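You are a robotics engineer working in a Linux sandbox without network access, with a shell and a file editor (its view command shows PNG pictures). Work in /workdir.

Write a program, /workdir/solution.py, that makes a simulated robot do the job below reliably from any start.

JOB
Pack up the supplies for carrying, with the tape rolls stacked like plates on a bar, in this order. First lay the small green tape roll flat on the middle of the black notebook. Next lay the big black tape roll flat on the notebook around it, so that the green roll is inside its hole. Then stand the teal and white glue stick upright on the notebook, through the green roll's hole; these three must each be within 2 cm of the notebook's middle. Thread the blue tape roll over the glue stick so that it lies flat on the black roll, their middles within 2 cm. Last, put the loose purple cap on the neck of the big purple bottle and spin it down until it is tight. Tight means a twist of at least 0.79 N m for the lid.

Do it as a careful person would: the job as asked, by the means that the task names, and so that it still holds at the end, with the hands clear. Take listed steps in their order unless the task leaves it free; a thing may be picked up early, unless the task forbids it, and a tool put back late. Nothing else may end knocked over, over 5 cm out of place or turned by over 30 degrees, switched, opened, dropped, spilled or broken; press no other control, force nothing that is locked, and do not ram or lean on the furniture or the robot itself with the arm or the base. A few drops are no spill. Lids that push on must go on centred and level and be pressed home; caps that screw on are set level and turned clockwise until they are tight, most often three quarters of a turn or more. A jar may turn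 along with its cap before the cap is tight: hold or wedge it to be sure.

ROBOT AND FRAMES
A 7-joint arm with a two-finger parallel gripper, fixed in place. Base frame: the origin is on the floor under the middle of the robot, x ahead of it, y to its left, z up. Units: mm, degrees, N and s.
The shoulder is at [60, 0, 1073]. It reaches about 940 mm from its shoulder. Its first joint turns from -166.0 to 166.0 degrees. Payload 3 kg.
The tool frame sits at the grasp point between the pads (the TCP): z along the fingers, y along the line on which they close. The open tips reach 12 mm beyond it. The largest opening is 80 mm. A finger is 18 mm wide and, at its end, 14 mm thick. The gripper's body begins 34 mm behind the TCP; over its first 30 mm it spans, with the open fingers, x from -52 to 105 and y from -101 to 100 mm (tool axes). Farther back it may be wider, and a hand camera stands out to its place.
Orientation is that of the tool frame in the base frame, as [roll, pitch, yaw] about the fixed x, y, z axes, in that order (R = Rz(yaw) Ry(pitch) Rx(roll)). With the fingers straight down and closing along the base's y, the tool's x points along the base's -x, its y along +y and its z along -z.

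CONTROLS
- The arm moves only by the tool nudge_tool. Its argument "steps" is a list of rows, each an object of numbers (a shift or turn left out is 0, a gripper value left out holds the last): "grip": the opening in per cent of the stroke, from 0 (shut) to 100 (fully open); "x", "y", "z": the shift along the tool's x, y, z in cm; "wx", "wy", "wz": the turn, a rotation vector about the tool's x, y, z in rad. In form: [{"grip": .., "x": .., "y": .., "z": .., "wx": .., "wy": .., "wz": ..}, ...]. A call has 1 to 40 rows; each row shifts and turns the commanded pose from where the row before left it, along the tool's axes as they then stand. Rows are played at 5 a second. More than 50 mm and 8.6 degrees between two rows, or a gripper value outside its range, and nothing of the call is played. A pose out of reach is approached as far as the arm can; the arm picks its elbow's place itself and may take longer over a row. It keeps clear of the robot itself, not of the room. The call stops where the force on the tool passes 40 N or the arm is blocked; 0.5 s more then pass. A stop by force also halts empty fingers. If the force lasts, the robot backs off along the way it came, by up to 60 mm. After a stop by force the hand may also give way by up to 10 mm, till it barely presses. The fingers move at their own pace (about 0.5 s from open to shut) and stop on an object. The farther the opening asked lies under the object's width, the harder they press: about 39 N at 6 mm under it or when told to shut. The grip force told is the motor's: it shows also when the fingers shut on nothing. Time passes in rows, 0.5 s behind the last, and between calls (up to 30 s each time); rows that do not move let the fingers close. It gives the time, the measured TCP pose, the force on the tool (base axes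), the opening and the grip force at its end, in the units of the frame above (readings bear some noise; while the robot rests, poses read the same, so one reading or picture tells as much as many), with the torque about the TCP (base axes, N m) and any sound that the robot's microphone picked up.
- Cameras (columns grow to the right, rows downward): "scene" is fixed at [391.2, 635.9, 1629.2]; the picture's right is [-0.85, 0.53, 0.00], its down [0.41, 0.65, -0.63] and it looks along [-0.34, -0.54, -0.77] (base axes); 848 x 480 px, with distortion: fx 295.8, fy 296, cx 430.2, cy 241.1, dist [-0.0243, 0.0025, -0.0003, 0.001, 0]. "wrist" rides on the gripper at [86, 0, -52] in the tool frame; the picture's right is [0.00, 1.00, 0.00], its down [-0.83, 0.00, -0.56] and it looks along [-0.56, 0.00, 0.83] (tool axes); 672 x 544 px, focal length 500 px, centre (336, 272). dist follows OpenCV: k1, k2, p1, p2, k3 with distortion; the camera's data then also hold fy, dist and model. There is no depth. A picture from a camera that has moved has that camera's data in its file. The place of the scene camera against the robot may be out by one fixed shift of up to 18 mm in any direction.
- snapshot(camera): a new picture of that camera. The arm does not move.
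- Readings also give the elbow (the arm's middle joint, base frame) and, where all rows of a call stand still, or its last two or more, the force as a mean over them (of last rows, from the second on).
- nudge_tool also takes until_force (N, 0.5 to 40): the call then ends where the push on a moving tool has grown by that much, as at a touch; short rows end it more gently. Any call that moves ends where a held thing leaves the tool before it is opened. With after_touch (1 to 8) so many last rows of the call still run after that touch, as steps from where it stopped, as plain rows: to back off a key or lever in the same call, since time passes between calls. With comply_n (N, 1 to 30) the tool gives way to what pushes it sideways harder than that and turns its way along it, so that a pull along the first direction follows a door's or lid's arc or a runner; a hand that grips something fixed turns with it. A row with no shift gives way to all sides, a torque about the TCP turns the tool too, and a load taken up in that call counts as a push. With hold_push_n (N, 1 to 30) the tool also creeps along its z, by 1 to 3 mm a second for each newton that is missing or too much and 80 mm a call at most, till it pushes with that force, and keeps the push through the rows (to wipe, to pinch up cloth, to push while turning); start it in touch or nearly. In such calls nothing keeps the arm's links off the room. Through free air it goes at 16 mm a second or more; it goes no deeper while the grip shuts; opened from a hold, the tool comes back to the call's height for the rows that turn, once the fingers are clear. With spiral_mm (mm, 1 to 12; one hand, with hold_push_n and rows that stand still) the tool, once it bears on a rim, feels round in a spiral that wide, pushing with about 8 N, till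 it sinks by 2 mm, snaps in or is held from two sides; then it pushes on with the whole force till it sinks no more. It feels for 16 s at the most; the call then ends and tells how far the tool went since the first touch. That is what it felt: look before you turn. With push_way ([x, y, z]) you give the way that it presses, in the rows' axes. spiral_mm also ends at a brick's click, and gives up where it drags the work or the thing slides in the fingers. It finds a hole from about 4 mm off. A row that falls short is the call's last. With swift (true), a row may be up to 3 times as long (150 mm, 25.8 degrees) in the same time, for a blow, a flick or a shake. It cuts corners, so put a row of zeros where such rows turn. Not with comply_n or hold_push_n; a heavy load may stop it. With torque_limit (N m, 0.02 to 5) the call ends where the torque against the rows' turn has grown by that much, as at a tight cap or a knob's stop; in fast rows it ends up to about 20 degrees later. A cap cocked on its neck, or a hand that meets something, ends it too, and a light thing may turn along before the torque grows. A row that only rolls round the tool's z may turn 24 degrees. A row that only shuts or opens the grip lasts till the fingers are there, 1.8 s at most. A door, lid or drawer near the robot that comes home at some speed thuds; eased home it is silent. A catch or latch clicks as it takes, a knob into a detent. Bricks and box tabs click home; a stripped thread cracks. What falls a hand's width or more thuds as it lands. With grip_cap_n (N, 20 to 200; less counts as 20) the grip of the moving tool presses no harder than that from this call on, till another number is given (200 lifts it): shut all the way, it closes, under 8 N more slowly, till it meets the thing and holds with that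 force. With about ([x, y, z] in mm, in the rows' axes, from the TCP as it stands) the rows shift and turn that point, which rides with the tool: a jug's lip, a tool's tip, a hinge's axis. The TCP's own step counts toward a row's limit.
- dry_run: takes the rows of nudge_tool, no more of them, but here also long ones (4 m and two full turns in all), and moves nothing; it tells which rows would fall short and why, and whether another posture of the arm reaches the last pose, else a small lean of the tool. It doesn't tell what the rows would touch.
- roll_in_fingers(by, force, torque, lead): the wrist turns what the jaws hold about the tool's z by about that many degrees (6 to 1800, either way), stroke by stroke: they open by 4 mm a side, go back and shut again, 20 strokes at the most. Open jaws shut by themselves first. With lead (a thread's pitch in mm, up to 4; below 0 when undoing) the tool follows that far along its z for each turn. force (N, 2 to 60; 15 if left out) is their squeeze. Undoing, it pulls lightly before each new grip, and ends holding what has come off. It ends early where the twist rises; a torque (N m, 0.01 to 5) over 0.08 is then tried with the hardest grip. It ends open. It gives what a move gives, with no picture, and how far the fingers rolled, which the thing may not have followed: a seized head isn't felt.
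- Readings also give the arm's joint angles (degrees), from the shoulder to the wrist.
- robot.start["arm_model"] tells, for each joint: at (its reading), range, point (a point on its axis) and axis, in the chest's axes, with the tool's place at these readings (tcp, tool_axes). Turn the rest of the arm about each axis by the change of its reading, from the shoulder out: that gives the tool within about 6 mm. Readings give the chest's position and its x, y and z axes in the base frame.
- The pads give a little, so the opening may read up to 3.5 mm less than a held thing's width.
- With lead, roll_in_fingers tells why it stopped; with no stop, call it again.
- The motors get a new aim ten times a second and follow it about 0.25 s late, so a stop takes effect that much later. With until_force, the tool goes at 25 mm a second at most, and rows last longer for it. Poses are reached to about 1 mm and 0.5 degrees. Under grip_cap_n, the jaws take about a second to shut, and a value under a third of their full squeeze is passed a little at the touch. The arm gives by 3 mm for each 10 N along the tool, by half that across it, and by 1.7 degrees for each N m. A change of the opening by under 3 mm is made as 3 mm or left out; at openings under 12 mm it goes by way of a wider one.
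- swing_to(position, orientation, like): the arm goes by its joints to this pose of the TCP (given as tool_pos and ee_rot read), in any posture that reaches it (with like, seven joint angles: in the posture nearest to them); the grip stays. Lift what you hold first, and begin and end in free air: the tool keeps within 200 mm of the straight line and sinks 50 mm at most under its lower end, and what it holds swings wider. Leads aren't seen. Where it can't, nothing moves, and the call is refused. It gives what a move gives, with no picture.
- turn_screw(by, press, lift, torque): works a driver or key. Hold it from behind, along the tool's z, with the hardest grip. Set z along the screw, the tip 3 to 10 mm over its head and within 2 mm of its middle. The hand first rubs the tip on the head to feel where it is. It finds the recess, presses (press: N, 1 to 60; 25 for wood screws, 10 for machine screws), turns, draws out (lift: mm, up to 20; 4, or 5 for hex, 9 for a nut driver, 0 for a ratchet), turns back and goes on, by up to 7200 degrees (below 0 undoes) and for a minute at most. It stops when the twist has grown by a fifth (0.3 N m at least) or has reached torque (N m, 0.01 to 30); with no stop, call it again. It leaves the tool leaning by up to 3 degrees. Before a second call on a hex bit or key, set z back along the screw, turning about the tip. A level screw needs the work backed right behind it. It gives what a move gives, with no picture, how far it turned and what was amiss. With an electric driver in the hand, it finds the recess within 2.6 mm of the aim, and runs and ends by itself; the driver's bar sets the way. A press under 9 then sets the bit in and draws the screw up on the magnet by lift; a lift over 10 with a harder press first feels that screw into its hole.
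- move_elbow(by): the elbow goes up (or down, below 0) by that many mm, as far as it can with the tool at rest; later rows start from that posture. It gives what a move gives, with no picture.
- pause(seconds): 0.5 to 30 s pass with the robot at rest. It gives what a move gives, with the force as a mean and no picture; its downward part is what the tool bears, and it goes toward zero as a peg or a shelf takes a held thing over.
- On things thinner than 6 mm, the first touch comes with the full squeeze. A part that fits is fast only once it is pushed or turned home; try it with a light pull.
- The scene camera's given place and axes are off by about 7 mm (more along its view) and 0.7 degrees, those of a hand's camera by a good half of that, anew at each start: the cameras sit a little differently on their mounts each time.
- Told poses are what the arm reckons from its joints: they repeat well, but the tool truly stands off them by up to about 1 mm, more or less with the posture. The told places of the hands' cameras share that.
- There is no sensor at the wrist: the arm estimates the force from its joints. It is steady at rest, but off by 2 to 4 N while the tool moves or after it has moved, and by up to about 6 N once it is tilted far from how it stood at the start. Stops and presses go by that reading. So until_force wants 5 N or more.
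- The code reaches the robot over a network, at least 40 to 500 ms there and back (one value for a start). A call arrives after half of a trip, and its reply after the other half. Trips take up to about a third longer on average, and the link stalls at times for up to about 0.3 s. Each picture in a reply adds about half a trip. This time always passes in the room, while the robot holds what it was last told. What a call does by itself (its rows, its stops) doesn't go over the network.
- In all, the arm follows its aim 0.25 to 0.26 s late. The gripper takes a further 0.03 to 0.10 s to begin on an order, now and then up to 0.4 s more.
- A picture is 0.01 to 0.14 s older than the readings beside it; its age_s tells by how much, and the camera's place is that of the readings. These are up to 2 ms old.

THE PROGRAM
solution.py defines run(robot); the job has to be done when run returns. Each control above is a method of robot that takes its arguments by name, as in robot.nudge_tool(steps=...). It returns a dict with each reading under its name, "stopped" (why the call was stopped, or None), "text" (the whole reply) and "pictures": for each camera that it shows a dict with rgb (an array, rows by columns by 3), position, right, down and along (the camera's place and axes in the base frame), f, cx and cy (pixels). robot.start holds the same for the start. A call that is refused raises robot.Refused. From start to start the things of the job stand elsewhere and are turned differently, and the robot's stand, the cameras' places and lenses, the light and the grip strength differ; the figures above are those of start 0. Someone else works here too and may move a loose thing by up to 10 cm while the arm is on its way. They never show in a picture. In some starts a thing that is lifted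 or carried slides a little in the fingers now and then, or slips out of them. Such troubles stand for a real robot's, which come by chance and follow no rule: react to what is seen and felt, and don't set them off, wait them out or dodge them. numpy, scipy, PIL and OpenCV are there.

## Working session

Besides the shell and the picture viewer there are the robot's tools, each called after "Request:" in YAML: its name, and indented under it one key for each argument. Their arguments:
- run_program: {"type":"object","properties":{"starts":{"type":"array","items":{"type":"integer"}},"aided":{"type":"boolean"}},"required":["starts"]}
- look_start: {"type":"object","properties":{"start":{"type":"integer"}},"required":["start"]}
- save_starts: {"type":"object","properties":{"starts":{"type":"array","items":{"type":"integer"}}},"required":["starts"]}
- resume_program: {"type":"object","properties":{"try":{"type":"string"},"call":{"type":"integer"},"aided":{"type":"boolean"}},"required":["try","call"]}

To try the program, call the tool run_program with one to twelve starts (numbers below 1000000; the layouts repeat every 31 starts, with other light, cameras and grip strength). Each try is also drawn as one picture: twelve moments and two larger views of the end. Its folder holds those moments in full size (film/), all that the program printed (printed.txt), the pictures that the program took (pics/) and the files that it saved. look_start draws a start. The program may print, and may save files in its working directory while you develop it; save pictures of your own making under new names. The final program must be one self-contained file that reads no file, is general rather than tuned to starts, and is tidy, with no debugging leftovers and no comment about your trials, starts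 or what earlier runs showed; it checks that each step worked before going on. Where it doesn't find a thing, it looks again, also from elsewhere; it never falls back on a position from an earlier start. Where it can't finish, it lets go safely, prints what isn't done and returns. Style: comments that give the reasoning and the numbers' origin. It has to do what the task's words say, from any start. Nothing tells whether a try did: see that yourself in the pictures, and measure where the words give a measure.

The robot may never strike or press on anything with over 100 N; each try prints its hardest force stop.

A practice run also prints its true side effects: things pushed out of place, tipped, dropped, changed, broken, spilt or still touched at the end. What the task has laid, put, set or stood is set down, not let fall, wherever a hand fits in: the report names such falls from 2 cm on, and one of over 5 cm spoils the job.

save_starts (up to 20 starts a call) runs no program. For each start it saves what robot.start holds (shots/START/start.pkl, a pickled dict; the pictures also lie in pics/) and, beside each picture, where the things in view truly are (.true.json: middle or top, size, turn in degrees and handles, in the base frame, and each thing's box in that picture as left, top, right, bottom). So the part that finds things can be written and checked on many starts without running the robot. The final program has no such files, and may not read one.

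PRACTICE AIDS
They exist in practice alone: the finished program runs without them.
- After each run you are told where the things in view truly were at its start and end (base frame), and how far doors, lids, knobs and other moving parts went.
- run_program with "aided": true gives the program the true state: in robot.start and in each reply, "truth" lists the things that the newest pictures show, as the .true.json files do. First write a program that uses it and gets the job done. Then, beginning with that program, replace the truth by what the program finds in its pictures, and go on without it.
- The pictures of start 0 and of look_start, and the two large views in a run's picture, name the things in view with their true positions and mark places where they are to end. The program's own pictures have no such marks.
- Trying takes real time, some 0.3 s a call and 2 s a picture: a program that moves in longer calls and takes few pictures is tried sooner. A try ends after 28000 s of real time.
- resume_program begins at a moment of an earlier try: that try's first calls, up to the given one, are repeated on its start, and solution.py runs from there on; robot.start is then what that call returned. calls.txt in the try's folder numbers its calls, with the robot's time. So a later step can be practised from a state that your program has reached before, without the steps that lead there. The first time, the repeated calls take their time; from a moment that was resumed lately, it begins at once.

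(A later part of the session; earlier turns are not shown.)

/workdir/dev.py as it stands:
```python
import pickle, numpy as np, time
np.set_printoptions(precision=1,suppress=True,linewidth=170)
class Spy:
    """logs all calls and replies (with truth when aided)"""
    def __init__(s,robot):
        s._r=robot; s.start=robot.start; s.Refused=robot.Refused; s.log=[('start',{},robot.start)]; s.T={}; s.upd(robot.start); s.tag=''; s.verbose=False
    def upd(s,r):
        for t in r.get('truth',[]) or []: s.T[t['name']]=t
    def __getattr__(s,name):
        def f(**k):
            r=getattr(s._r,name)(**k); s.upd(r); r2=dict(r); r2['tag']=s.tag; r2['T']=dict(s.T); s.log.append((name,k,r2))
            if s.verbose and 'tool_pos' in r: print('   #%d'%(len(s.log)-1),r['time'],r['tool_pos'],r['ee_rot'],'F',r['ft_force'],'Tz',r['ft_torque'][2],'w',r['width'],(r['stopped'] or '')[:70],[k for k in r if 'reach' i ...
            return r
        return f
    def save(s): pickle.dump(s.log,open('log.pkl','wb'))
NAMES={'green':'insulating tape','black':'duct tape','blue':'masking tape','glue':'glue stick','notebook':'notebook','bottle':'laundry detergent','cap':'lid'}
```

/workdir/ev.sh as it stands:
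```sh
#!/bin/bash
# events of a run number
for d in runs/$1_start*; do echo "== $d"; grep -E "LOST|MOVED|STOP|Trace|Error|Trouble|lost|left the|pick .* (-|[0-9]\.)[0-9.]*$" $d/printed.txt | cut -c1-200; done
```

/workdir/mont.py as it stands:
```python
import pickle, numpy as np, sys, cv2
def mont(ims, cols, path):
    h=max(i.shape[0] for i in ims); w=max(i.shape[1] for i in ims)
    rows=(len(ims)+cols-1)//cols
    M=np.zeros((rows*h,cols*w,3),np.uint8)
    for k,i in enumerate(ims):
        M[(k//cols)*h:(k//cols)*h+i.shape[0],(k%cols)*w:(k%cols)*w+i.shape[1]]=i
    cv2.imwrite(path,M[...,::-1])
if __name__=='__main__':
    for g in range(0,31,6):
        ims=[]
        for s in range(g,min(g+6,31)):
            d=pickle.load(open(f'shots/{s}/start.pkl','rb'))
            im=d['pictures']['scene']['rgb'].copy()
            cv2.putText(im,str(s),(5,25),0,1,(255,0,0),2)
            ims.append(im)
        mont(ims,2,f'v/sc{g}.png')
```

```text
up blue t 119.8 [792. 156. 983.] tilt 0 in tool [  1.  -46.9   9.5] w 16.6 Fz -4.1 z 992.5 
  pick [490.8 427.  993.   25.4   0.    0. ] 30.1
  way 1 top 1063.0 0.0s
over blue t 122.2 [ 620.  372. 1053.] tilt 0 in tool [  1.3 -46.3  10. ] w 16.6 Fz -3.6 z 1063.2 
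  way 1 top 1063.0 0.0s
near blue t 126.0 [ 534.  410. 1008.] tilt 0 in tool [  1.1 -46.8   9.5] w 16.6 Fz -2.4 z 1017.5 
touch blue t 128.8 [534. 410. 983.] tilt 0 in tool [  1.2 -46.9  10. ] w 16.6 Fz -1.2 z 993.0 stopped in row 8: the force on the tool changed by as much a
open blue t 129.9 [534. 410. 983.] tilt 0 in tool [  1.2 -46.9  10. ] w 23.6 Fz -1.8 z 993.0 
after blue t 132.7 [534. 410. 983.] tilt 0 in tool [  0.9 -46.5 110.7] w 23.6 Fz -2.7 z 1093.6 
  way 2 top 1265.0 0.0s
look bottle t 136.7 [ 431.  615. 1051.] tilt 0 in tool [ 58.1  -0.  205.8] w 79.6 Fz -2.8 z 1264.8 
  pick [248. 643. 934.  45.   0.   0.] 36.1
  way 3 top 1269.0 0.1s
  ELBOW -51 [48.5, 27.4, 30.1, 94.0, -15.4, 62.4, -35.7] -> [63.7, 24.8, 11.8, 94.3, -5.8, 61.3, -41.5] dt 1.3 [ 0.4  0.6 -0.3] chest axes: [[1.0, 0.0, -0.0001], [0.0, 1.0, 0.0], [0.0001, 0.0, 1.0]]
look cap t 142.5 [248. 643. 930.] tilt 0 in tool [ 0.3  1.1 78.7] w 79.6 Fz -2.7 z 1008.7 
look cap t 143.7 [248. 643. 930.] tilt 0 in tool [ 0.4  0.3 44.3] w 79.6 Fz -0.8 z 974.3 
held cap t 149.4 [248. 644. 970.] tilt 0 in tool [-0.8 -0.3  3.6] w 56.6 Fz -3.0 z 973.6

start 7: the program ran to its end; ended at 144 s after 131 calls; force stops 0; side effects: none; picture: runs/019_start7/film.png
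truly, at the start (base frame, mm): insulating tape middle [214.0, 470.0, 919.0], turned 92.0 degrees; notebook middle [483.0, 303.0, 916.0], turned 61.0 degrees; duct tape middle [833.0, 61.0, 934.0], turned -147.0 degrees; glue stick middle [535.0, 140.0, 958.0], turned -129.0 degrees; masking tape middle [711.0, 166.0, 922.0], turned 77.0 degrees; laundry detergent middle [361.0, 544.0, 1051.0], turned 45.0 degrees
truly, at the end (base frame, mm): notebook middle [483.0, 303.0, 916.0], turned 61.0 degrees; duct tape middle [482.0, 302.0, 947.0], turned -84.0 degrees; glue stick middle [483.0, 303.0, 971.0], turned -110.0 degrees; masking tape middle [478.0, 311.0, 983.0], turned 98.0 degrees; laundry detergent middle [361.0, 544.0, 1051.0], turned 45.0 degrees; lid middle [176.0, 572.0, 930.0], turned 45.0 degrees; tape measure middle [481.0, 608.0, 943.0], turned 115.0 degrees; tool drawer middle [158.0, 783.0, 760.0], slid to 0.0 (shut 0.0, open 420.0); microfibre cloth middle [275.0, 945.0, 911.0], its own corners [[292.0, 747.0, 912.0], [462.0, 945.0, 911.0], [265.0, 1123.0, 911.0], [95.0, 926.0, 911.0]], 100% lying open
truly, parts that move: tool drawer slides from 0 (shut) to 420 (open) mm: 0 at the start, 0 to 0 on the way, 0 at the end; kettle switch turns from 0 (shut) to 14 (open) degrees: 0 at the start, 0 to 0 on the way, 0 at the end; kettle lid turns from 0 (shut) to 82 (open) degrees: -0 at the start, -0 to -0 on the way, -0 at the end; tape drawer slides from 0 (shut) to 420 (open) mm: 0 at the start, 0 to 0 on the way, 0 at the end
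.9  0.2 31.4] w 24.2 Fz -1.9 z 1050.4 
  pick [ 482.9  303.4 1002.9    0.     0.     0. ] 50.8
  way 2 top 1073.0 0.0s
over glue t 92.8 [ 482.  304. 1041.] tilt 0 in tool [ 1.1 -0.3 32. ] w 24.2 Fz -0.7 z 1073.0 
  way 1 top 1073.0 0.0s
near glue t 95.8 [482. 303. 996.] tilt 0 in tool [ 0.8 -0.1 32.1] w 24.2 Fz -0.3 z 1028.1 
touch glue t 98.2 [483. 303. 972.] tilt 0 in tool [ 0.4 -0.8 31.3] w 24.2 Fz 0.8 z 1003.3 stopped in row 8: the force on the tool changed by as much a
open glue t 99.2 [483. 303. 971.] tilt 0 in tool [ 0.3 -0.8 32.2] w 39.0 Fz -0.1 z 1003.2 
after glue t 101.7 [483. 303. 971.] tilt 0 in tool [  1.3  -1.6 132.2] w 39.0 Fz 0.4 z 1103.2 
  pick [699.4 211.5 932.   -4.    0.    0. ] 50.0
  way 1 top 1007.0 0.0s
  ELBOW 69 [49.9, 30.5, -38.4, 92.5, 20.3, 64.4, -7.7] -> [42.5, 27.9, -28.9, 93.0, 14.4, 63.0, -4.4] dt 1.1 [-0.5 -0.3  0.5] chest axes: [[1.0, 0.0, 0.0], [0.0, 1.0, 0.0], [0.0, 0.0, 1.0]]
look blue t 106.1 [711. 166. 922.] tilt 0 in tool [ -1.1 -46.3  85.4] w 39.0 Fz -0.4 z 1007.2 
look blue t 107.0 [711. 166. 922.] tilt 0 in tool [ -0.3 -46.9  50.7] w 39.0 Fz 0.4 z 972.5 
gripped blue t 110.6 [711. 166. 923.] tilt 0 in tool [ -0.6 -46.    9.8] w 18.2 Fz 0.2 z 932.6 
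lifted blue t 111.6 [711. 166. 942.] tilt 0 in tool [ -0.6 -46.   10.6] w 18.2 Fz -2.3 z 952.4 
up blue t 112.8 [711. 166. 982.] tilt 0 in tool [ -0.6 -46.3   9.9] w 18.2 Fz -2.8 z 991.7 
  pick [450.3 347.6 993.4  -6.1   0.    0. ] 51.5
  way 1 top 1063.0 0.0s
over blue t 114.8 [ 525.  229. 1053.] tilt 0 in tool [  0.3 -46.3  10.6] w 18.2 Fz -1.1 z 1063.4 
  way 1 top 1063.0 0.0s
near blue t 118.2 [ 479.  310. 1008.] tilt 0 in tool [ -0.6 -46.5  10.1] w 18.4 Fz -1.1 z 1017.9 
touch blue t 120.7 [478. 311. 984.] tilt 0 in tool [ -0.7 -46.1   9.8] w 18.4 Fz 0.9 z 993.6 stopped in row 8: the force on the tool changed by as much a
open blue t 121.7 [478. 311. 983.] tilt 0 in tool [ -0.7 -46.1  10.7] w 24.3 Fz 0.5 z 993.5 
after blue t 124.2 [478. 311. 983.] tilt 0 in tool [ -0.7 -45.6 111. ] w 24.3 Fz -0.8 z 1093.8 
  way 2 top 1265.0 0.0s
look bottle t 128.2 [ 361.  544. 1051.] tilt 0 in tool [ -1.   -0.5 214.6] w 79.8 Fz -0.6 z 1265.6 
  pick [177. 573. 934.  45.   0.   0.] 30.1
  way 3 top 1193.0 0.1s
look cap t 132.0 [177. 573. 930.] tilt 0 in tool [ 0.3 -1.3 78.8] w 79.8 Fz 0.5 z 1008.8 
look cap t 133.0 [177. 573. 930.] tilt 0 in tool [ 0.1 -0.9 44.5] w 79.8 Fz -0.6 z 974.5 
held cap t 138.4 [177. 573. 970.] tilt 0 in tool [-0.1 -0.6  4.1] w 56.2 Fz -2.0 z 974.1

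start 8: the program ran to its end; ended at 141 s after 130 calls; force stops 0; side effects: none; picture: runs/019_start8/film.png
truly, at the start (base frame, mm): insulating tape middle [218.0, 359.0, 919.0], turned 140.0 degrees; notebook middle [427.0, 294.0, 916.0], turned -31.0 degrees; duct tape middle [776.0, 321.0, 934.0], turned -102.0 degrees; glue stick middle [537.0, 118.0, 958.0], turned -64.0 degrees; masking tape middle [661.0, -29.0, 922.0], turned 136.0 degrees; laundry detergent middle [187.0, 677.0, 1051.0], turned -51.0 degrees
truly, at the end (base frame, mm): notebook middle [427.0, 294.0, 916.0], turned -31.0 degrees; duct tape middle [426.0, 294.0, 947.0], turned -58.0 degrees; glue stick middle [426.0, 295.0, 971.0], turned -39.0 degrees; masking tape middle [420.0, 302.0, 983.0], turned 176.0 degrees; laundry detergent middle [187.0, 677.0, 1051.0], turned -51.0 degrees; lid middle [141.0, 538.0, 930.0], turned 45.0 degrees; door key middle [333.0, 661.0, 911.0], turned 75.0 degrees; tape measure middle [446.0, 573.0, 943.0], turned 115.0 degrees; tool drawer middle [123.0, 747.0, 760.0], slid to 0.0 (shut 0.0, open 420.0); microfibre cloth middle [240.0, 909.0, 911.0], its own corners [[257.0, 712.0, 912.0], [426.0, 910.0, 911.0], [230.0, 1088.0, 911.0], [60.0, 890.0, 911.0]], 100% lying open
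truly, parts that move: tool drawer slides from 0 (shut) to 420 (open) mm: 0 at the start, 0 to 0 on the way, 0 at the end; tape drawer slides from 0 (shut) to 420 (open) mm: 0 at the start, 0 to 0 on the way, 0 at the end
ool [-0.3 -0.4 31.9] w 23.8 Fz -0.7 z 1049.9 
  pick [ 425.5  294.1 1003.4   -0.1    0.     0. ] 50.8
  way 1 top 1073.0 0.0s
over glue t 88.6 [ 425.  295. 1042.] tilt 0 in tool [-0.6  0.3 31.5] w 23.8 Fz -0.6 z 1073.5 
  way 1 top 1073.0 0.0s
near glue t 91.5 [426. 295. 997.] tilt 0 in tool [-0.1 -0.4 31.3] w 23.8 Fz -0.7 z 1028.3 
touch glue t 94.0 [426. 295. 972.] tilt 0 in tool [-0.3 -0.1 31.3] w 23.8 Fz 0.9 z 1003.3 stopped in row 8: the force on the tool changed by as much a
open glue t 95.0 [426. 295. 971.] tilt 0 in tool [-0.4 -0.1 32.3] w 38.9 Fz 0.3 z 1003.3 
after glue t 97.4 [426. 295. 971.] tilt 0 in tool [ -0.5   0.7 131.8] w 38.9 Fz -1.0 z 1102.8 
  pick [663.3  17.9 932.   -4.5   0.    0. ] 50.0
  way 1 top 1007.0 0.0s
  ELBOW 34 [29.9, 14.9, -29.9, 111.1, 9.0, 56.1, -1.7] -> [29.9, 14.9, -29.9, 111.1, 9.0, 56.1, -1.7] dt 0.9 [0.2 1.5 0. ] chest axes: [[1.0, 0.0, 0.0], [0.0, 1.0, 0.0], [0.0, 0.0, 1.0]]
look blue t 103.6 [661. -29. 922.] tilt 0 in tool [  0.8 -47.8  84.3] w 38.9 Fz 0.2 z 1006.4 
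look blue t 104.6 [661. -29. 922.] tilt 0 in tool [  1.5 -47.7  50.1] w 38.9 Fz 0.2 z 972.2 
gripped blue t 108.1 [661. -27. 923.] tilt 0 in tool [  1.1 -46.4   8. ] w 16.2 Fz 0.1 z 931.1 
lifted blue t 109.1 [661. -28. 942.] tilt 0 in tool [  1.2 -46.6   8.5] w 16.2 Fz -0.9 z 950.5 
up blue t 110.2 [660. -28. 982.] tilt 0 in tool [  1.6 -46.8   9. ] w 16.2 Fz -2.3 z 991.0 
  pick [392.2 339.5 992.5  -6.7   0.    0. ] 95.0
  way 1 top 1063.0 0.0s
over blue t 113.1 [ 472.  224. 1054.] tilt 0 in tool [  1.4 -46.9   8.7] w 16.2 Fz -1.4 z 1062.8 
  way 1 top 1063.0 0.0s
near blue t 116.4 [ 421.  302. 1009.] tilt 0 in tool [  1.1 -46.7   9.2] w 16.2 Fz -1.3 z 1018.1 
touch blue t 118.9 [420. 302. 984.] tilt 0 in tool [  2.  -46.4   8.4] w 16.2 Fz 1.1 z 992.3 stopped in row 8: the force on the tool changed by as much a
open blue t 119.9 [420. 302. 983.] tilt 0 in tool [  2.  -46.4   9.5] w 24.4 Fz 0.9 z 992.4 
after blue t 122.3 [420. 302. 983.] tilt 0 in tool [  2.  -46.4 109.7] w 24.4 Fz 0.9 z 1092.8 
  way 1 top 1265.0 0.0s
look bottle t 126.8 [ 187.  677. 1051.] tilt 0 in tool [ 29.7  -0.5 212.7] w 80.0 Fz -1.5 z 1265.8 
  pick [141. 537. 934. -15.   0.  -8.] 31.6
  way 2 top 1089.0 0.0s
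look cap t 129.6 [141. 537. 930.] tilt 0 in tool [10.3 -0.4 79.6] w 80.0 Fz 0.5 z 1010.3 
look cap t 130.5 [141. 537. 930.] tilt 0 in tool [ 5.6 -0.7 45.1] w 80.0 Fz 1.3 z 975.4 
held cap t 135.8 [141. 537. 970.] tilt 0 in tool [-0.3 -0.5  4.8] w 56.8 Fz -0.8 z 974.7

start 17: the program ran to its end; ended at 190 s after 136 calls; force stops 0; side effects: none; picture: runs/019_start17/film.png
truly, at the start (base frame, mm): insulating tape middle [495.0, 139.0, 919.0], turned -174.0 degrees; notebook middle [618.0, -132.0, 916.0], turned 178.0 degrees; duct tape middle [650.0, -320.0, 934.0], turned 0.0 degrees; glue stick middle [465.0, -195.0, 958.0], turned 87.0 degrees; masking tape middle [501.0, -573.0, 922.0], turned 126.0 degrees; laundry detergent middle [652.0, 207.0, 1051.0], turned -107.0 degrees
truly, at the end (base frame, mm): notebook middle [618.0, -132.0, 916.0], turned 178.0 degrees; duct tape middle [618.0, -131.0, 947.0], turned 13.0 degrees; masking tape middle [620.0, -123.0, 983.0], turned 167.0 degrees; laundry detergent middle [652.0, 207.0, 1051.0], turned -107.0 degrees; lid middle [530.0, 280.0, 930.0], turned 0.0 degrees; tool drawer middle [666.0, 442.0, 760.0], slid to 0.0 (shut 0.0, open 420.0); microfibre cloth middle [863.0, 473.0, 911.0], its own corners [[735.0, 322.0, 912.0], [995.0, 342.0, 911.0], [981.0, 607.0, 911.0], [722.0, 587.0, 911.0]], 100% lying open
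truly, parts that move: tool drawer slides from 0 (shut) to 420 (open) mm: 0 at the start, 0 to 0 on the way, 0 at the end; kettle switch turns from 0 (shut) to 14 (open) degrees: 0 at the start, 0 to 0 on the way, 0 at the end; tape drawer slides from 0 (shut) to 420 (open) mm: 0 at the start, 0 to 0 on the way, 0 at the end
  pick [ 618.1 -132.9 1002.2    0.1    0.     0. ] 50.8
  way 1 top 1072.0 0.0s
over glue t 121.2 [ 618. -133. 1041.] tilt 0 in tool [ 0.1  0.8 30.5] w 24.1 Fz -0.5 z 1071.5 
  way 1 top 1072.0 0.0s
near glue t 126.2 [ 618. -133.  996.] tilt 0 in tool [-0.4  0.5 30.8] w 24.1 Fz 0.6 z 1026.8 
touch glue t 129.3 [ 618. -133.  972.] tilt 0 in tool [-0.1  0.3 30.6] w 24.1 Fz 1.0 z 1002.6 stopped in row 8: the force on the tool changed by as much a
open glue t 130.6 [ 618. -132.  971.] tilt 0 in tool [ 0.1  1.2 31.6] w 39.2 Fz 0.2 z 1002.6 
after glue t 133.6 [ 618. -132.  971.] tilt 0 in tool [ -0.8  -0.1 131.5] w 39.2 Fz 0.3 z 1102.5 
  pick [ 538.2 -544.3  932.    -3.7    0.     0. ] 50.0
  way 1 top 1007.0 0.0s
  ELBOW 40 [-32.5, 37.4, -22.5, 76.2, 14.7, 69.1, -3.8] -> [-46.8, 35.4, -2.5, 76.8, 1.7, 67.7, 2.8] dt 1.6 [1.8 0.1 1. ] chest axes: [[1.0, 0.0, 0.0], [0.0, 1.0, 0.0], [0.0, 0.0, 1.0]]
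look blue t 140.5 [ 501. -573.  922.] tilt 0 in tool [  1.4 -48.7  85.6] w 39.2 Fz -1.0 z 1007.7 
look blue t 142.3 [ 501. -573.  922.] tilt 0 in tool [  0.7 -48.   50.6] w 39.2 Fz 1.1 z 972.8 
gripped blue t 147.1 [ 504. -572.  923.] tilt 0 in tool [  0.1 -45.5   9.8] w 18.5 Fz 1.2 z 933.0 
lifted blue t 148.4 [ 504. -572.  942.] tilt 0 in tool [ -0.3 -45.5  10.2] w 18.5 Fz -1.6 z 952.4 
up blue t 150.3 [ 503. -572.  982.] tilt 0 in tool [  0.3 -45.9  10.7] w 18.5 Fz -1.7 z 992.9 
  pick [630.9 -78.6 994.2  -5.5   0.    0. ] 85.2
  way 1 top 1064.0 0.0s
over blue t 153.6 [ 591. -213. 1054.] tilt 0 in tool [  0.4 -46.1  10.4] w 18.5 Fz -0.4 z 1064.4 
  way 1 top 1064.0 0.0s
near blue t 158.2 [ 620. -123. 1009.] tilt 0 in tool [  0.1 -45.4  10.5] w 18.5 Fz -1.4 z 1019.4 
touch blue t 161.5 [ 620. -123.  984.] tilt 0 in tool [  0.4 -46.    9.9] w 18.5 Fz 1.7 z 993.7 stopped in row 8: the force on the tool changed by as much a
open blue t 162.8 [ 620. -123.  983.] tilt 0 in tool [  0.4 -46.   10.9] w 23.5 Fz 1.3 z 993.7 
after blue t 165.7 [ 620. -123.  983.] tilt 0 in tool [  0.  -44.9 110.7] w 23.5 Fz -2.1 z 1093.5 
  way 2 top 1265.0 0.0s
look bottle t 170.9 [ 652.  207. 1051.] tilt 0 in tool [ -2.1  -0.1 214.6] w 80.1 Fz 0.0 z 1265.6 
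  pick [530. 280. 934. -45.   0.  -4.] 33.2
  way 2 top 1165.0 0.0s
look cap t 174.4 [530. 280. 930.] tilt 0 in tool [ 4.6 -0.6 79.5] w 80.1 Fz 2.9 z 1009.6 
look cap t 176.1 [530. 280. 930.] tilt 0 in tool [ 2.  -0.5 45.3] w 80.1 Fz -0.3 z 975.3 
held cap t 182.7 [530. 280. 970.] tilt 0 in tool [-0.   0.7  4.5] w 57.4 Fz -1.2 z 974.5

start 24: the program ran to its end; ended at 146 s after 130 calls; force stops 0; side effects: none; picture: runs/019_start24/film.png
truly, at the start (base frame, mm): insulating tape middle [513.0, 42.0, 919.0], turned -87.0 degrees; notebook middle [670.0, -118.0, 916.0], turned -2.0 degrees; duct tape middle [705.0, -330.0, 934.0], turned -87.0 degrees; glue stick middle [523.0, -150.0, 958.0], turned -79.0 degrees; masking tape middle [558.0, -449.0, 922.0], turned 177.0 degrees; laundry detergent middle [690.0, 130.0, 1051.0], turned 0.0 degrees
truly, at the end (base frame, mm): notebook middle [670.0, -118.0, 916.0], turned -2.0 degrees; glue stick middle [670.0, -118.0, 971.0], turned -72.0 degrees; masking tape middle [670.0, -109.0, 983.0], turned -133.0 degrees; laundry detergent middle [690.0, 130.0, 1051.0], turned 0.0 degrees; lid middle [580.0, 280.0, 930.0], turned 0.0 degrees; door key middle [803.0, 232.0, 911.0], turned 30.0 degrees; tool drawer middle [716.0, 442.0, 760.0], slid to 0.0 (shut 0.0, open 420.0); microfibre cloth middle [913.0, 473.0, 911.0], its own corners [[785.0, 322.0, 912.0], [1045.0, 342.0, 911.0], [1031.0, 607.0, 911.0], [772.0, 587.0, 911.0]], 100% lying open
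truly, parts that move: kettle switch turns from 0 (shut) to 14 (open) degrees: 0 at the start, 0 to 0 on the way, 0 at the end; tool drawer slides from 0 (shut) to 420 (open) mm: 0 at the start, 0 to 0 on the way, 0 at the end; tape drawer slides from 0 (shut) to 420 (open) mm: 0 at the start, 0 to 0 on the way, 0 at the end
3 
  pick [ 670.9 -117.7 1002.8   -0.     0.     0. ] 50.8
  way 2 top 1073.0 0.0s
over glue t 91.7 [ 670. -118. 1041.] tilt 0 in tool [ 0.4 -0.3 31.5] w 24.1 Fz -0.4 z 1072.5 
  way 1 top 1073.0 0.0s
near glue t 94.8 [ 671. -118.  996.] tilt 0 in tool [-0.4  1.1 31.6] w 24.1 Fz 0.5 z 1027.6 
touch glue t 97.5 [ 671. -118.  972.] tilt 0 in tool [-0.4  0.9 30.5] w 24.1 Fz 2.3 z 1002.5 stopped in row 8: the force on the tool changed by as much a
open glue t 98.5 [ 670. -118.  971.] tilt 0 in tool [ 0.6  0.7 31.4] w 39.0 Fz 1.4 z 1002.4 
after glue t 101.0 [ 670. -118.  971.] tilt 0 in tool [  0.6   0.8 131.7] w 39.0 Fz -0.1 z 1102.7 
  pick [ 589.5 -414.1  932.    -4.     0.     0. ] 50.0
  way 1 top 1007.0 0.0s
  ELBOW 34 [-21.1, 26.7, -20.2, 93.0, 10.5, 62.5, -2.7] -> [-21.0, 26.6, -20.3, 93.1, 10.4, 62.4, -2.6] dt 0.9 [ 1.2 -0.1 -1.3] chest axes: [[1.0, 0.0, 0.0], [0.0, 1.0, 0.0], [0.0, 0.0, 1.0]]
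look blue t 105.8 [ 558. -449.  922.] tilt 0 in tool [  1.  -48.1  83.5] w 39.0 Fz 0.4 z 1005.7 
look blue t 106.8 [ 558. -449.  922.] tilt 0 in tool [  1.3 -47.9  49.5] w 39.0 Fz 1.9 z 971.7 
gripped blue t 110.6 [ 561. -450.  923.] tilt 0 in tool [ -1.3 -46.2   7.5] w 16.3 Fz 1.1 z 930.7 
lifted blue t 111.6 [ 561. -450.  942.] tilt 0 in tool [ -1.8 -46.5   8.3] w 16.3 Fz -1.5 z 950.6 
up blue t 112.9 [ 561. -449.  982.] tilt 0 in tool [ -1.3 -45.7   8.1] w 16.3 Fz -1.2 z 990.3 
  pick [664.8 -63.6 991.6  10.1   0.    0. ] 33.5
  way 1 top 1062.0 0.0s
over blue t 115.2 [ 670. -204. 1053.] tilt 0 in tool [ -2.1 -45.6   7.8] w 16.3 Fz 0.4 z 1061.0 
  way 1 top 1062.0 0.0s
near blue t 118.7 [ 670. -109. 1008.] tilt 0 in tool [ -1.5 -45.5   8.6] w 16.3 Fz -0.4 z 1016.7 
touch blue t 121.2 [ 670. -109.  984.] tilt 0 in tool [ -1.6 -45.8   7.8] w 16.3 Fz 1.8 z 991.9 stopped in row 8: the force on the tool changed by as much a
open blue t 122.6 [ 670. -109.  983.] tilt 0 in tool [ -1.6 -45.8   8.8] w 24.3 Fz 1.6 z 991.9 
after blue t 125.1 [ 670. -109.  983.] tilt 0 in tool [ -2.3 -46.2 108.9] w 24.3 Fz 0.4 z 1092.0 
  way 2 top 1265.0 0.0s
look bottle t 128.8 [ 690.  130. 1051.] tilt 0 in tool [  0.5  -0.4 214.6] w 80.0 Fz 1.7 z 1265.6 
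  pick [580. 280. 934.  45.   0.   0.] 37.5
  way 2 top 1220.0 0.1s
look cap t 133.3 [580. 280. 930.] tilt 0 in tool [-0.2 -0.8 78.7] w 80.0 Fz -0.1 z 1008.7 
look cap t 134.6 [580. 280. 930.] tilt 0 in tool [-0.1 -0.4 44. ] w 80.0 Fz 1.0 z 974.0 
held cap t 140.1 [580. 280. 970.] tilt 0 in tool [0.3 0.1 3.8] w 56.6 Fz -0.2 z 973.8
```

```bash
cd /workdir && ./ev.sh 019; python - <<'E'
import re,glob,numpy as np
for f in sorted(glob.glob('runs/01[89]_start*/printed.txt')):
    prev={}
    for l in open(f):
        m=re.match(r'(gripped|lifted|up|over|near|touch) (\w+) t (\S+) .*tilt (\d+) in tool \[(.*?)\] w (\S+)',l)
        if m:
            v=np.array(m[5].split(),float); k=m[2]
            if m[1]!='gripped' and (np.linalg.norm(v-prev[k][0])>2.4 or abs(int(m[4])-prev[k][1])>1): print(f[5:17],k,m[1],m[3],prev[k],'->',v,'tilt',m[4],'w',m[6])
            prev[k]=(v,int(m[4]))
E
grep -h ELBOW runs/019*/printed.txt | cut -c1-130 | head -20
```

```text
== runs/019_start1
up blue t 120.4 [818.  53. 923.] tilt 0 in tool [ -2.5 -23.   70.9] w 0.0 Fz -2.0 z 993.8 stopped in row 2: the held thing left the tool; the commande
LOST blue
lost blue t 120.4 [818.  53. 922.] tilt 0 in tool [ -2.5 -23.   71.9] w 0.0 Fz -2.0 z 993.8 stopped in row 2: the held thing left the tool; the commande
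== runs/019_start17
== runs/019_start19
STOP ]
stopped in row 4: the held thing left the tool; the commanded pose is now the measured one
LOST black
lost black t 65.9 [812. 350. 934.] tilt 0 in tool [-121.8  -82.6  200.3] w 0.0 Fz -1.2 z 1053.1 
== runs/019_start2
== runs/019_start24
== runs/019_start3
STOP st position: [0.1, 0.0, 1073.2]
stopped in row 1: the held thing left the tool; the commanded pose is now the measured one
over black t 87.9 [700. 344. 934.] tilt 0 in tool [ -7.6 -51.1  78.6] w 0.0 Fz 0.3 z 1012.4 stopped in row 1: the held thing left the tool; the commande
LOST black
lost black t 91.3 [700. 344. 934.] tilt 0 in tool [-181.6 -285.1  109.9] w 0.0 Fz -0.8 z 1044.0 
== runs/019_start4
== runs/019_start5
== runs/019_start7
== runs/019_start8
018_start19/ blue up 98.7 (array([  1.3, -45.6,  11. ]), 0) -> [ -7.4 -53.2  67.1] tilt 5 w 0.0
019_start1/p glue lifted 94.4 (array([-0.9, -0.6, 31.2]), 0) -> [-1.2 -0.6 51.4] tilt 1 w 23.4
019_start1/p blue up 120.4 (array([  0.2, -48.1,  11. ]), 0) -> [ -2.5 -23.   70.9] tilt 0 w 0.0
019_start19/ black lifted 61.1 (array([ 7.4, 47.2, 14.5]), 0) -> [17.3 47.5 32.8] tilt 0 w 17.1
019_start19/ black over 64.3 (array([16.9, 47.5, 32.3]), 0) -> [ -6.3  -7.8 107. ] tilt 0 w 0.0
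019_start19/ blue near 127.6 (array([  1.2, -46. ,   9.8]), 0) -> [  0.8 -45.8  12.7] tilt 0 w 15.4
019_start3/p black up 86.9 (array([ -1.3, -46.6,  15.2]), 0) -> [ -1.  -43.   26.9] tilt 12 w 21.1
019_start3/p black over 87.9 (array([ -1. , -43. ,  26.9]), 12) -> [ -7.6 -51.1  78.6] tilt 0 w 0.0
  ELBOW -79 [134.8, -16.6, -58.3, 143.3, -24.0, 35.8, 17.2] -> [123.7, -13.1, -47.1, 143.7, -16.6, 34.4, 11.9] dt 1.3 [-0.4 -0.1  
  ELBOW -78 [105.1, -16.6, -60.4, 127.9, -19.3, 50.0, 13.6] -> [95.3, -13.1, -51.5, 128.3, -13.9, 48.8, 10.2] dt 1.1 [-0.4  0.5 -0
  ELBOW 54 [42.5, 54.7, -44.0, 52.5, 34.8, 83.9, -0.6] -> [32.8, 49.0, -22.2, 54.0, 16.8, 80.0, 5.3] dt 1.5 [-0.3  0.7 -1.2] chest
  ELBOW -246 [98.3, -52.0, -74.9, 139.7, -55.5, 66.9, 24.4] -> [67.1, -18.0, -49.6, 143.7, -17.7, 45.8, -2.3] dt 2.0 [-0.6  0.1  0
  ELBOW -90 [55.7, -23.4, -43.8, 147.8, -20.3, 51.6, 15.7] -> [48.1, -21.3, -36.4, 148.2, -16.1, 50.3, 12.3] dt 1.4 [-0.4  0.   0.
  ELBOW 45 [34.5, 12.1, -49.8, 118.0, 11.3, 54.7, 7.1] -> [34.6, 12.1, -49.8, 118.0, 11.2, 54.8, 7.1] dt 1.2 [-0.9  0.3 -0.8] ches
  ELBOW 81 [12.2, 31.8, -45.4, 91.2, 24.0, 67.5, -9.9] -> [-10.9, 24.9, -16.0, 92.1, 7.4, 64.2, -0.2] dt 1.8 [-0.3  0.5 -0.7] ches
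  ELBOW 40 [-32.5, 37.4, -22.5, 76.2, 14.7, 69.1, -3.8] -> [-46.8, 35.4, -2.5, 76.8, 1.7, 67.7, 2.8] dt 1.6 [1.8 0.1 1. ] chest ax
  ELBOW 94 [137.0, 19.7, -73.3, 120.8, 23.2, 56.0, -61.2] -> [100.4, 7.3, -33.6, 121.9, 5.1, 52.2, -48.5] dt 1.6 [-0.2 -0.3  0. ] 
  ELBOW 57 [79.5, 17.2, -50.8, 100.9, 14.1, 68.7, -24.4] -> [60.4, 12.8, -28.8, 101.3, 6.6, 67.6, -19.5] dt 1.3 [ 0.1 -0.3 -0.6] c
  ELBOW 34 [58.9, 17.0, -26.9, 107.9, 9.0, 57.2, -21.1] -> [58.9, 17.0, -26.9, 107.9, 9.0, 57.3, -21.1] dt 0.9 [ 0.   0.2 -0. ] ch
  ELBOW 47 [38.0, 55.0, -29.0, 55.2, 21.5, 47.1, 5.5] -> [34.3, 53.3, -21.5, 56.0, 13.5, 45.8, 8.5] dt 1.1 [-0.3 -0.2  0.2] chest 
  ELBOW 39 [41.7, 31.9, -18.2, 91.7, 10.6, 30.0, 1.3] -> [41.7, 31.9, -18.2, 91.7, 10.6, 30.1, 1.3] dt 0.9 [0.1 0.  0.4] chest axe
  ELBOW 35 [34.5, 49.5, -20.6, 55.8, 10.9, 66.0, 23.6] -> [34.6, 49.4, -20.6, 56.0, 10.9, 65.8, 23.5] dt 0.9 [ 0.1 -0.1  0.1] ches
  ELBOW 37 [25.8, 30.2, -20.9, 87.5, 11.8, 64.1, -2.5] -> [25.9, 30.1, -21.0, 87.8, 11.6, 63.9, -2.4] dt 1.0 [-1.  -0.8  0.7] ches
  ELBOW 64 [78.5, 26.6, -45.3, 100.3, 32.3, 74.0, 38.4] -> [70.7, 23.7, -35.7, 100.7, 27.5, 72.1, 41.3] dt 1.1 [-0.3 -0.5 -1. ] ch
  ELBOW 53 [47.1, 29.2, -36.2, 79.1, 14.4, 93.0, -9.0] -> [40.3, 27.4, -26.9, 78.9, 10.3, 92.4, -6.4] dt 1.1 [ 0.  -0.7 -0.8] ches
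  ELBOW 42 [40.2, 29.6, -25.4, 87.2, 11.1, 82.0, -6.9] -> [40.2, 29.6, -25.4, 87.2, 11.1, 82.0, -6.9] dt 0.9 [-0.1 -0.8 -0.1] ches
  ELBOW 39 [35.0, 51.3, -25.4, 53.9, 15.3, 67.5, 22.1] -> [30.1, 50.0, -15.9, 53.9, 7.2, 66.8, 25.1] dt 1.2 [ 0.5 -0.3 -0.9] chest
  ELBOW -258 [90.0, -56.3, -75.7, 136.9, -56.9, 74.9, 41.6] -> [67.4, -21.1, -61.0, 140.7, -23.7, 52.2, 18.0] dt 1.7 [0.7 0.5 0.2]
```

```bash
cd /workdir && cat > data.py <<'E'
import pickle,glob,numpy as np
from dev import NAMES
def load(run):
    L=pickle.load(open(f'runs/{run}/log.pkl','rb')); out=[]; last=L[0][2]
    for n,k,r in L:
        if n=='snapshot' and k['camera']=='wrist':
            out.append(dict(tag=r['tag'],pic=r['pictures']['wrist'],T={k:r['T'][v] for k,v in NAMES.items() if v in r['T']},all=r['T'],reading=last))
        elif 'tool_pos' in r: last=r
    return out
RUNS=sorted(g.split('/')[1] for g in glob.glob('runs/01[89]_*/log.pkl'))
E
python - <<'E'
from data import *
from mont import mont
import cv2
D=load('019_start1')
ims=[]
for d in D:
    if d['tag'] in('survey','far'): continue
    im=cv2.resize(d['pic']['rgb'],None,fx=.5,fy=.5,interpolation=cv2.INTER_AREA); cv2.putText(im,d['tag'],(5,18),0,.6,(255,255,0),2); ims.append(im)
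mont(ims,6,'v/a.png'); print(len(ims))
E
```

```text
32
```

View /workdir/v/a.png

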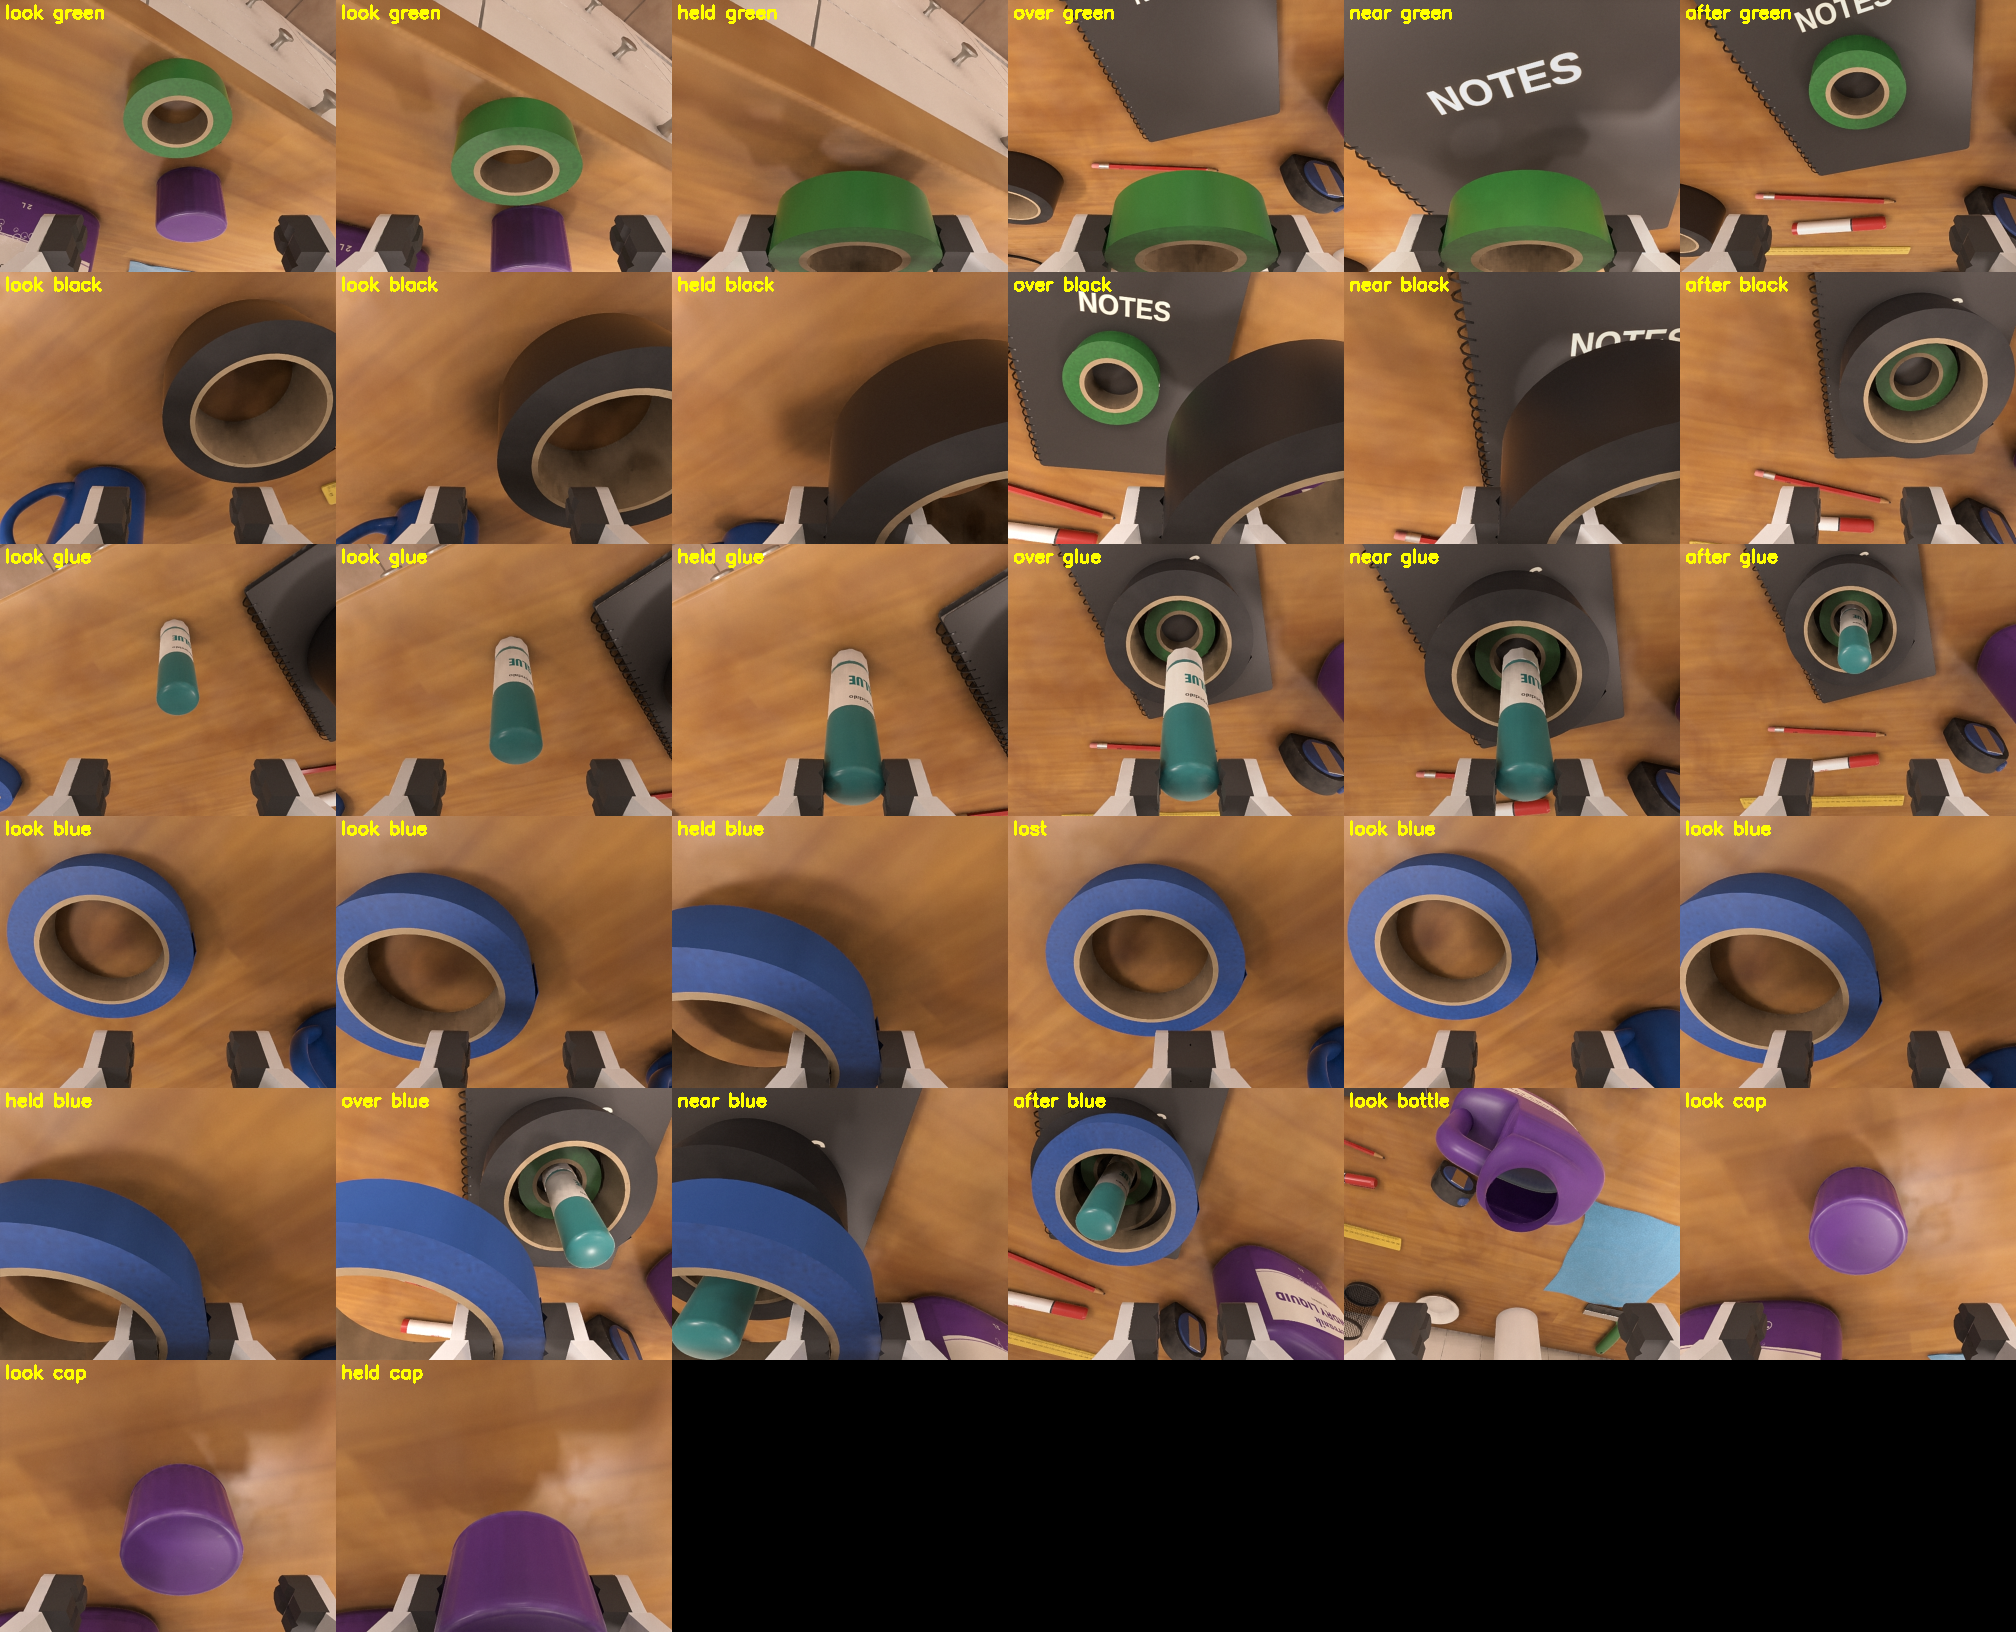

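```bash
cd /workdir && python - <<'E'
from data import *
import cv2
np.set_printoptions(precision=2,suppress=True,linewidth=170)
S={}
def samp(pic,P):
    A=np.array([pic['right'],pic['down'],pic['along']]); c=(P-pic['position'])@A.T
    u=c[:,0]/c[:,2]*pic['f']+336; v=c[:,1]/c[:,2]*pic['f']+272
    ok=(u>0)&(u<671)&(v>0)&(v<425)&(c[:,2]>0)
    return cv2.blur(pic['rgb'],(3,3))[v[ok].astype(int),u[ok].astype(int)].astype(float)
a=np.linspace(0,6.28,40); ring=np.stack([np.cos(a),np.sin(a),0*a],1)
for run in RUNS:
    for d in load(run):
        t=d['tag'].split()
        def add(n,k,r,z,near=False):
            c=np.array(d['T'][k]['centre']); P=c+r*ring+[0,0,z]
            if near:
                e=d['pic']['position']-c; e[2]=0; e/=np.linalg.norm(e); P=P[ring@e>.85]
            S.setdefault(n,[]).append(samp(d['pic'],P))
        if t[0]=='look':
            k=t[1]
            if k=='green': add('green top',k,25,9.5); add('green side',k,31,0,1); add('wood',k,50,-9)
            if k=='black': add('black top',k,49,24); add('black side',k,57,0,1); add('wood',k,75,24)
            if k=='blue': add('blue top',k,48,12); add('blue side',k,56,0,1)
            if k=='glue': add('teal top',k,4,48); add('teal side',k,12,30,1); add('white',k,12,-10,1)
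            if k=='cap': add('cap top',k,15,20); add('cap side',k,29,0,1)
            if k=='bottle': add('mouth',k,10,135); add('shoulder',k,38,100,1)
        if d['tag']=='over green': add('notebook','notebook',60,6)
        if d['tag']=='over glue': add('green well','green',25,9.5)
for n,v in S.items():
    v=np.vstack(v)+6; L=np.log(v); pc=lambda x:np.percentile(x,[2,15,50,85,98])
    print(n.ljust(11),'med',np.median(v,0)-6,'R/G',pc(L[:,0]-L[:,1]),'B/G',pc(L[:,2]-L[:,1]),'max',pc(v.max(1)-6).round())
E
```

```text
green top   med [ 72. 107.  60.] R/G [-0.52 -0.45 -0.37 -0.26  0.25] B/G [-0.65 -0.6  -0.54 -0.45 -0.27] max [ 79.  90. 108. 124. 185.]
green side  med [63. 77. 32.] R/G [-0.56 -0.41 -0.26  0.04  0.41] B/G [-0.92 -0.85 -0.81 -0.64 -0.46] max [ 52.  69.  80. 104. 123.]
wood        med [152. 102.  59.] R/G [-0.41  0.29  0.41  0.45  0.49] B/G [-0.63 -0.57 -0.5  -0.4  -0.03] max [ 70. 118. 152. 177. 209.]
notebook    med [81. 69. 62.] R/G [-0.42  0.1   0.15  0.2   0.21] B/G [-0.76 -0.12 -0.09 -0.06 -0.03] max [ 65.  73.  83.  97. 139.]
black top   med [58. 48. 44.] R/G [0.07 0.12 0.16 0.2  0.23] B/G [-0.16 -0.12 -0.09 -0.05 -0.02] max [ 40.  47.  58.  76. 105.]
black side  med [66. 41. 23.] R/G [0.33 0.39 0.43 0.45 0.47] B/G [-0.57 -0.53 -0.47 -0.39 -0.32] max [ 45.  51.  66.  80. 100.]
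teal top    med [ 59.  102.   94.5] R/G [-0.63 -0.56 -0.5  -0.44 -0.34] B/G [-0.1  -0.08 -0.06 -0.04  0.01] max [ 77.  89. 102. 116. 126.]
teal side   med [56. 91. 83.] R/G [-0.6  -0.55 -0.46 -0.38 -0.13] B/G [-0.17 -0.11 -0.08 -0.05  0.02] max [ 75.  80.  91. 108. 118.]
white       med [193. 166. 147.] R/G [-0.32 -0.04  0.14  0.18  0.2 ] B/G [-0.15 -0.14 -0.11 -0.08 -0.01] max [100. 157. 193. 220. 249.]
green well  med [52. 71. 42.] R/G [-0.39 -0.33 -0.24  0.13  0.22] B/G [-0.59 -0.54 -0.47 -0.14 -0.04] max [ 46.  57.  71. 150. 229.]
blue top    med [ 69.  85. 132.] R/G [-0.32 -0.28 -0.19 -0.1   0.21] B/G [-0.24  0.35  0.43  0.48  0.52] max [ 85. 107. 134. 160. 179.]
blue side   med [45. 54. 83.] R/G [-0.3  -0.22 -0.16 -0.1   0.41] B/G [-0.42  0.35  0.4   0.45  0.52] max [ 57.  72.  84. 103. 157.]
mouth       med [62. 31. 68.] R/G [-0.24  0.18  0.57  0.71  0.92] B/G [-0.54  0.11  0.71  0.92  1.29] max [ 23.  35.  75. 163. 214.]
shoulder    med [108.   64.5 122.5] R/G [0.29 0.39 0.48 0.54 0.59] B/G [0.34 0.48 0.57 0.64 0.7 ] max [ 76. 104. 122. 143. 173.]
cap top     med [106.  65. 119.] R/G [0.23 0.37 0.45 0.53 0.58] B/G [0.16 0.41 0.55 0.66 0.74] max [ 90. 104. 119. 147. 178.]
cap side    med [85. 43. 81.] R/G [0.43 0.55 0.61 0.66 0.69] B/G [-0.1   0.45  0.6   0.66  0.72] max [ 67.  75.  86.  95. 108.]
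```

```bash
cd /workdir && python - <<'E'
from data import *
from mont import mont
import cv2
ims=[];nk=[]
for run in RUNS[:12]:
    D=load(run)
    m=np.mean([d['pic']['rgb'] for d in D if d['tag']=='survey'],0).astype(np.uint8)
    ims.append(cv2.resize(np.hstack([m[400:,:180],m[400:,-180:]]),None,fx=1.4,fy=1.4))
    d=[d for d in D if d['tag']=='look bottle'][0]; pic=d['pic']
    A=np.array([pic['right'],pic['down'],pic['along']]); c=(np.array(d['T']['bottle']['centre'])+[0,0,135]-pic['position'])@A.T
    u,v=c[:2]/c[2]*pic['f']+[336,272]
    nk.append(cv2.getRectSubPix(pic['rgb'],(330,300),(u,v)))
mont(ims,4,'v/a.png'); mont(nk,6,'v/b.png')
E
```

```text
(no output)
```

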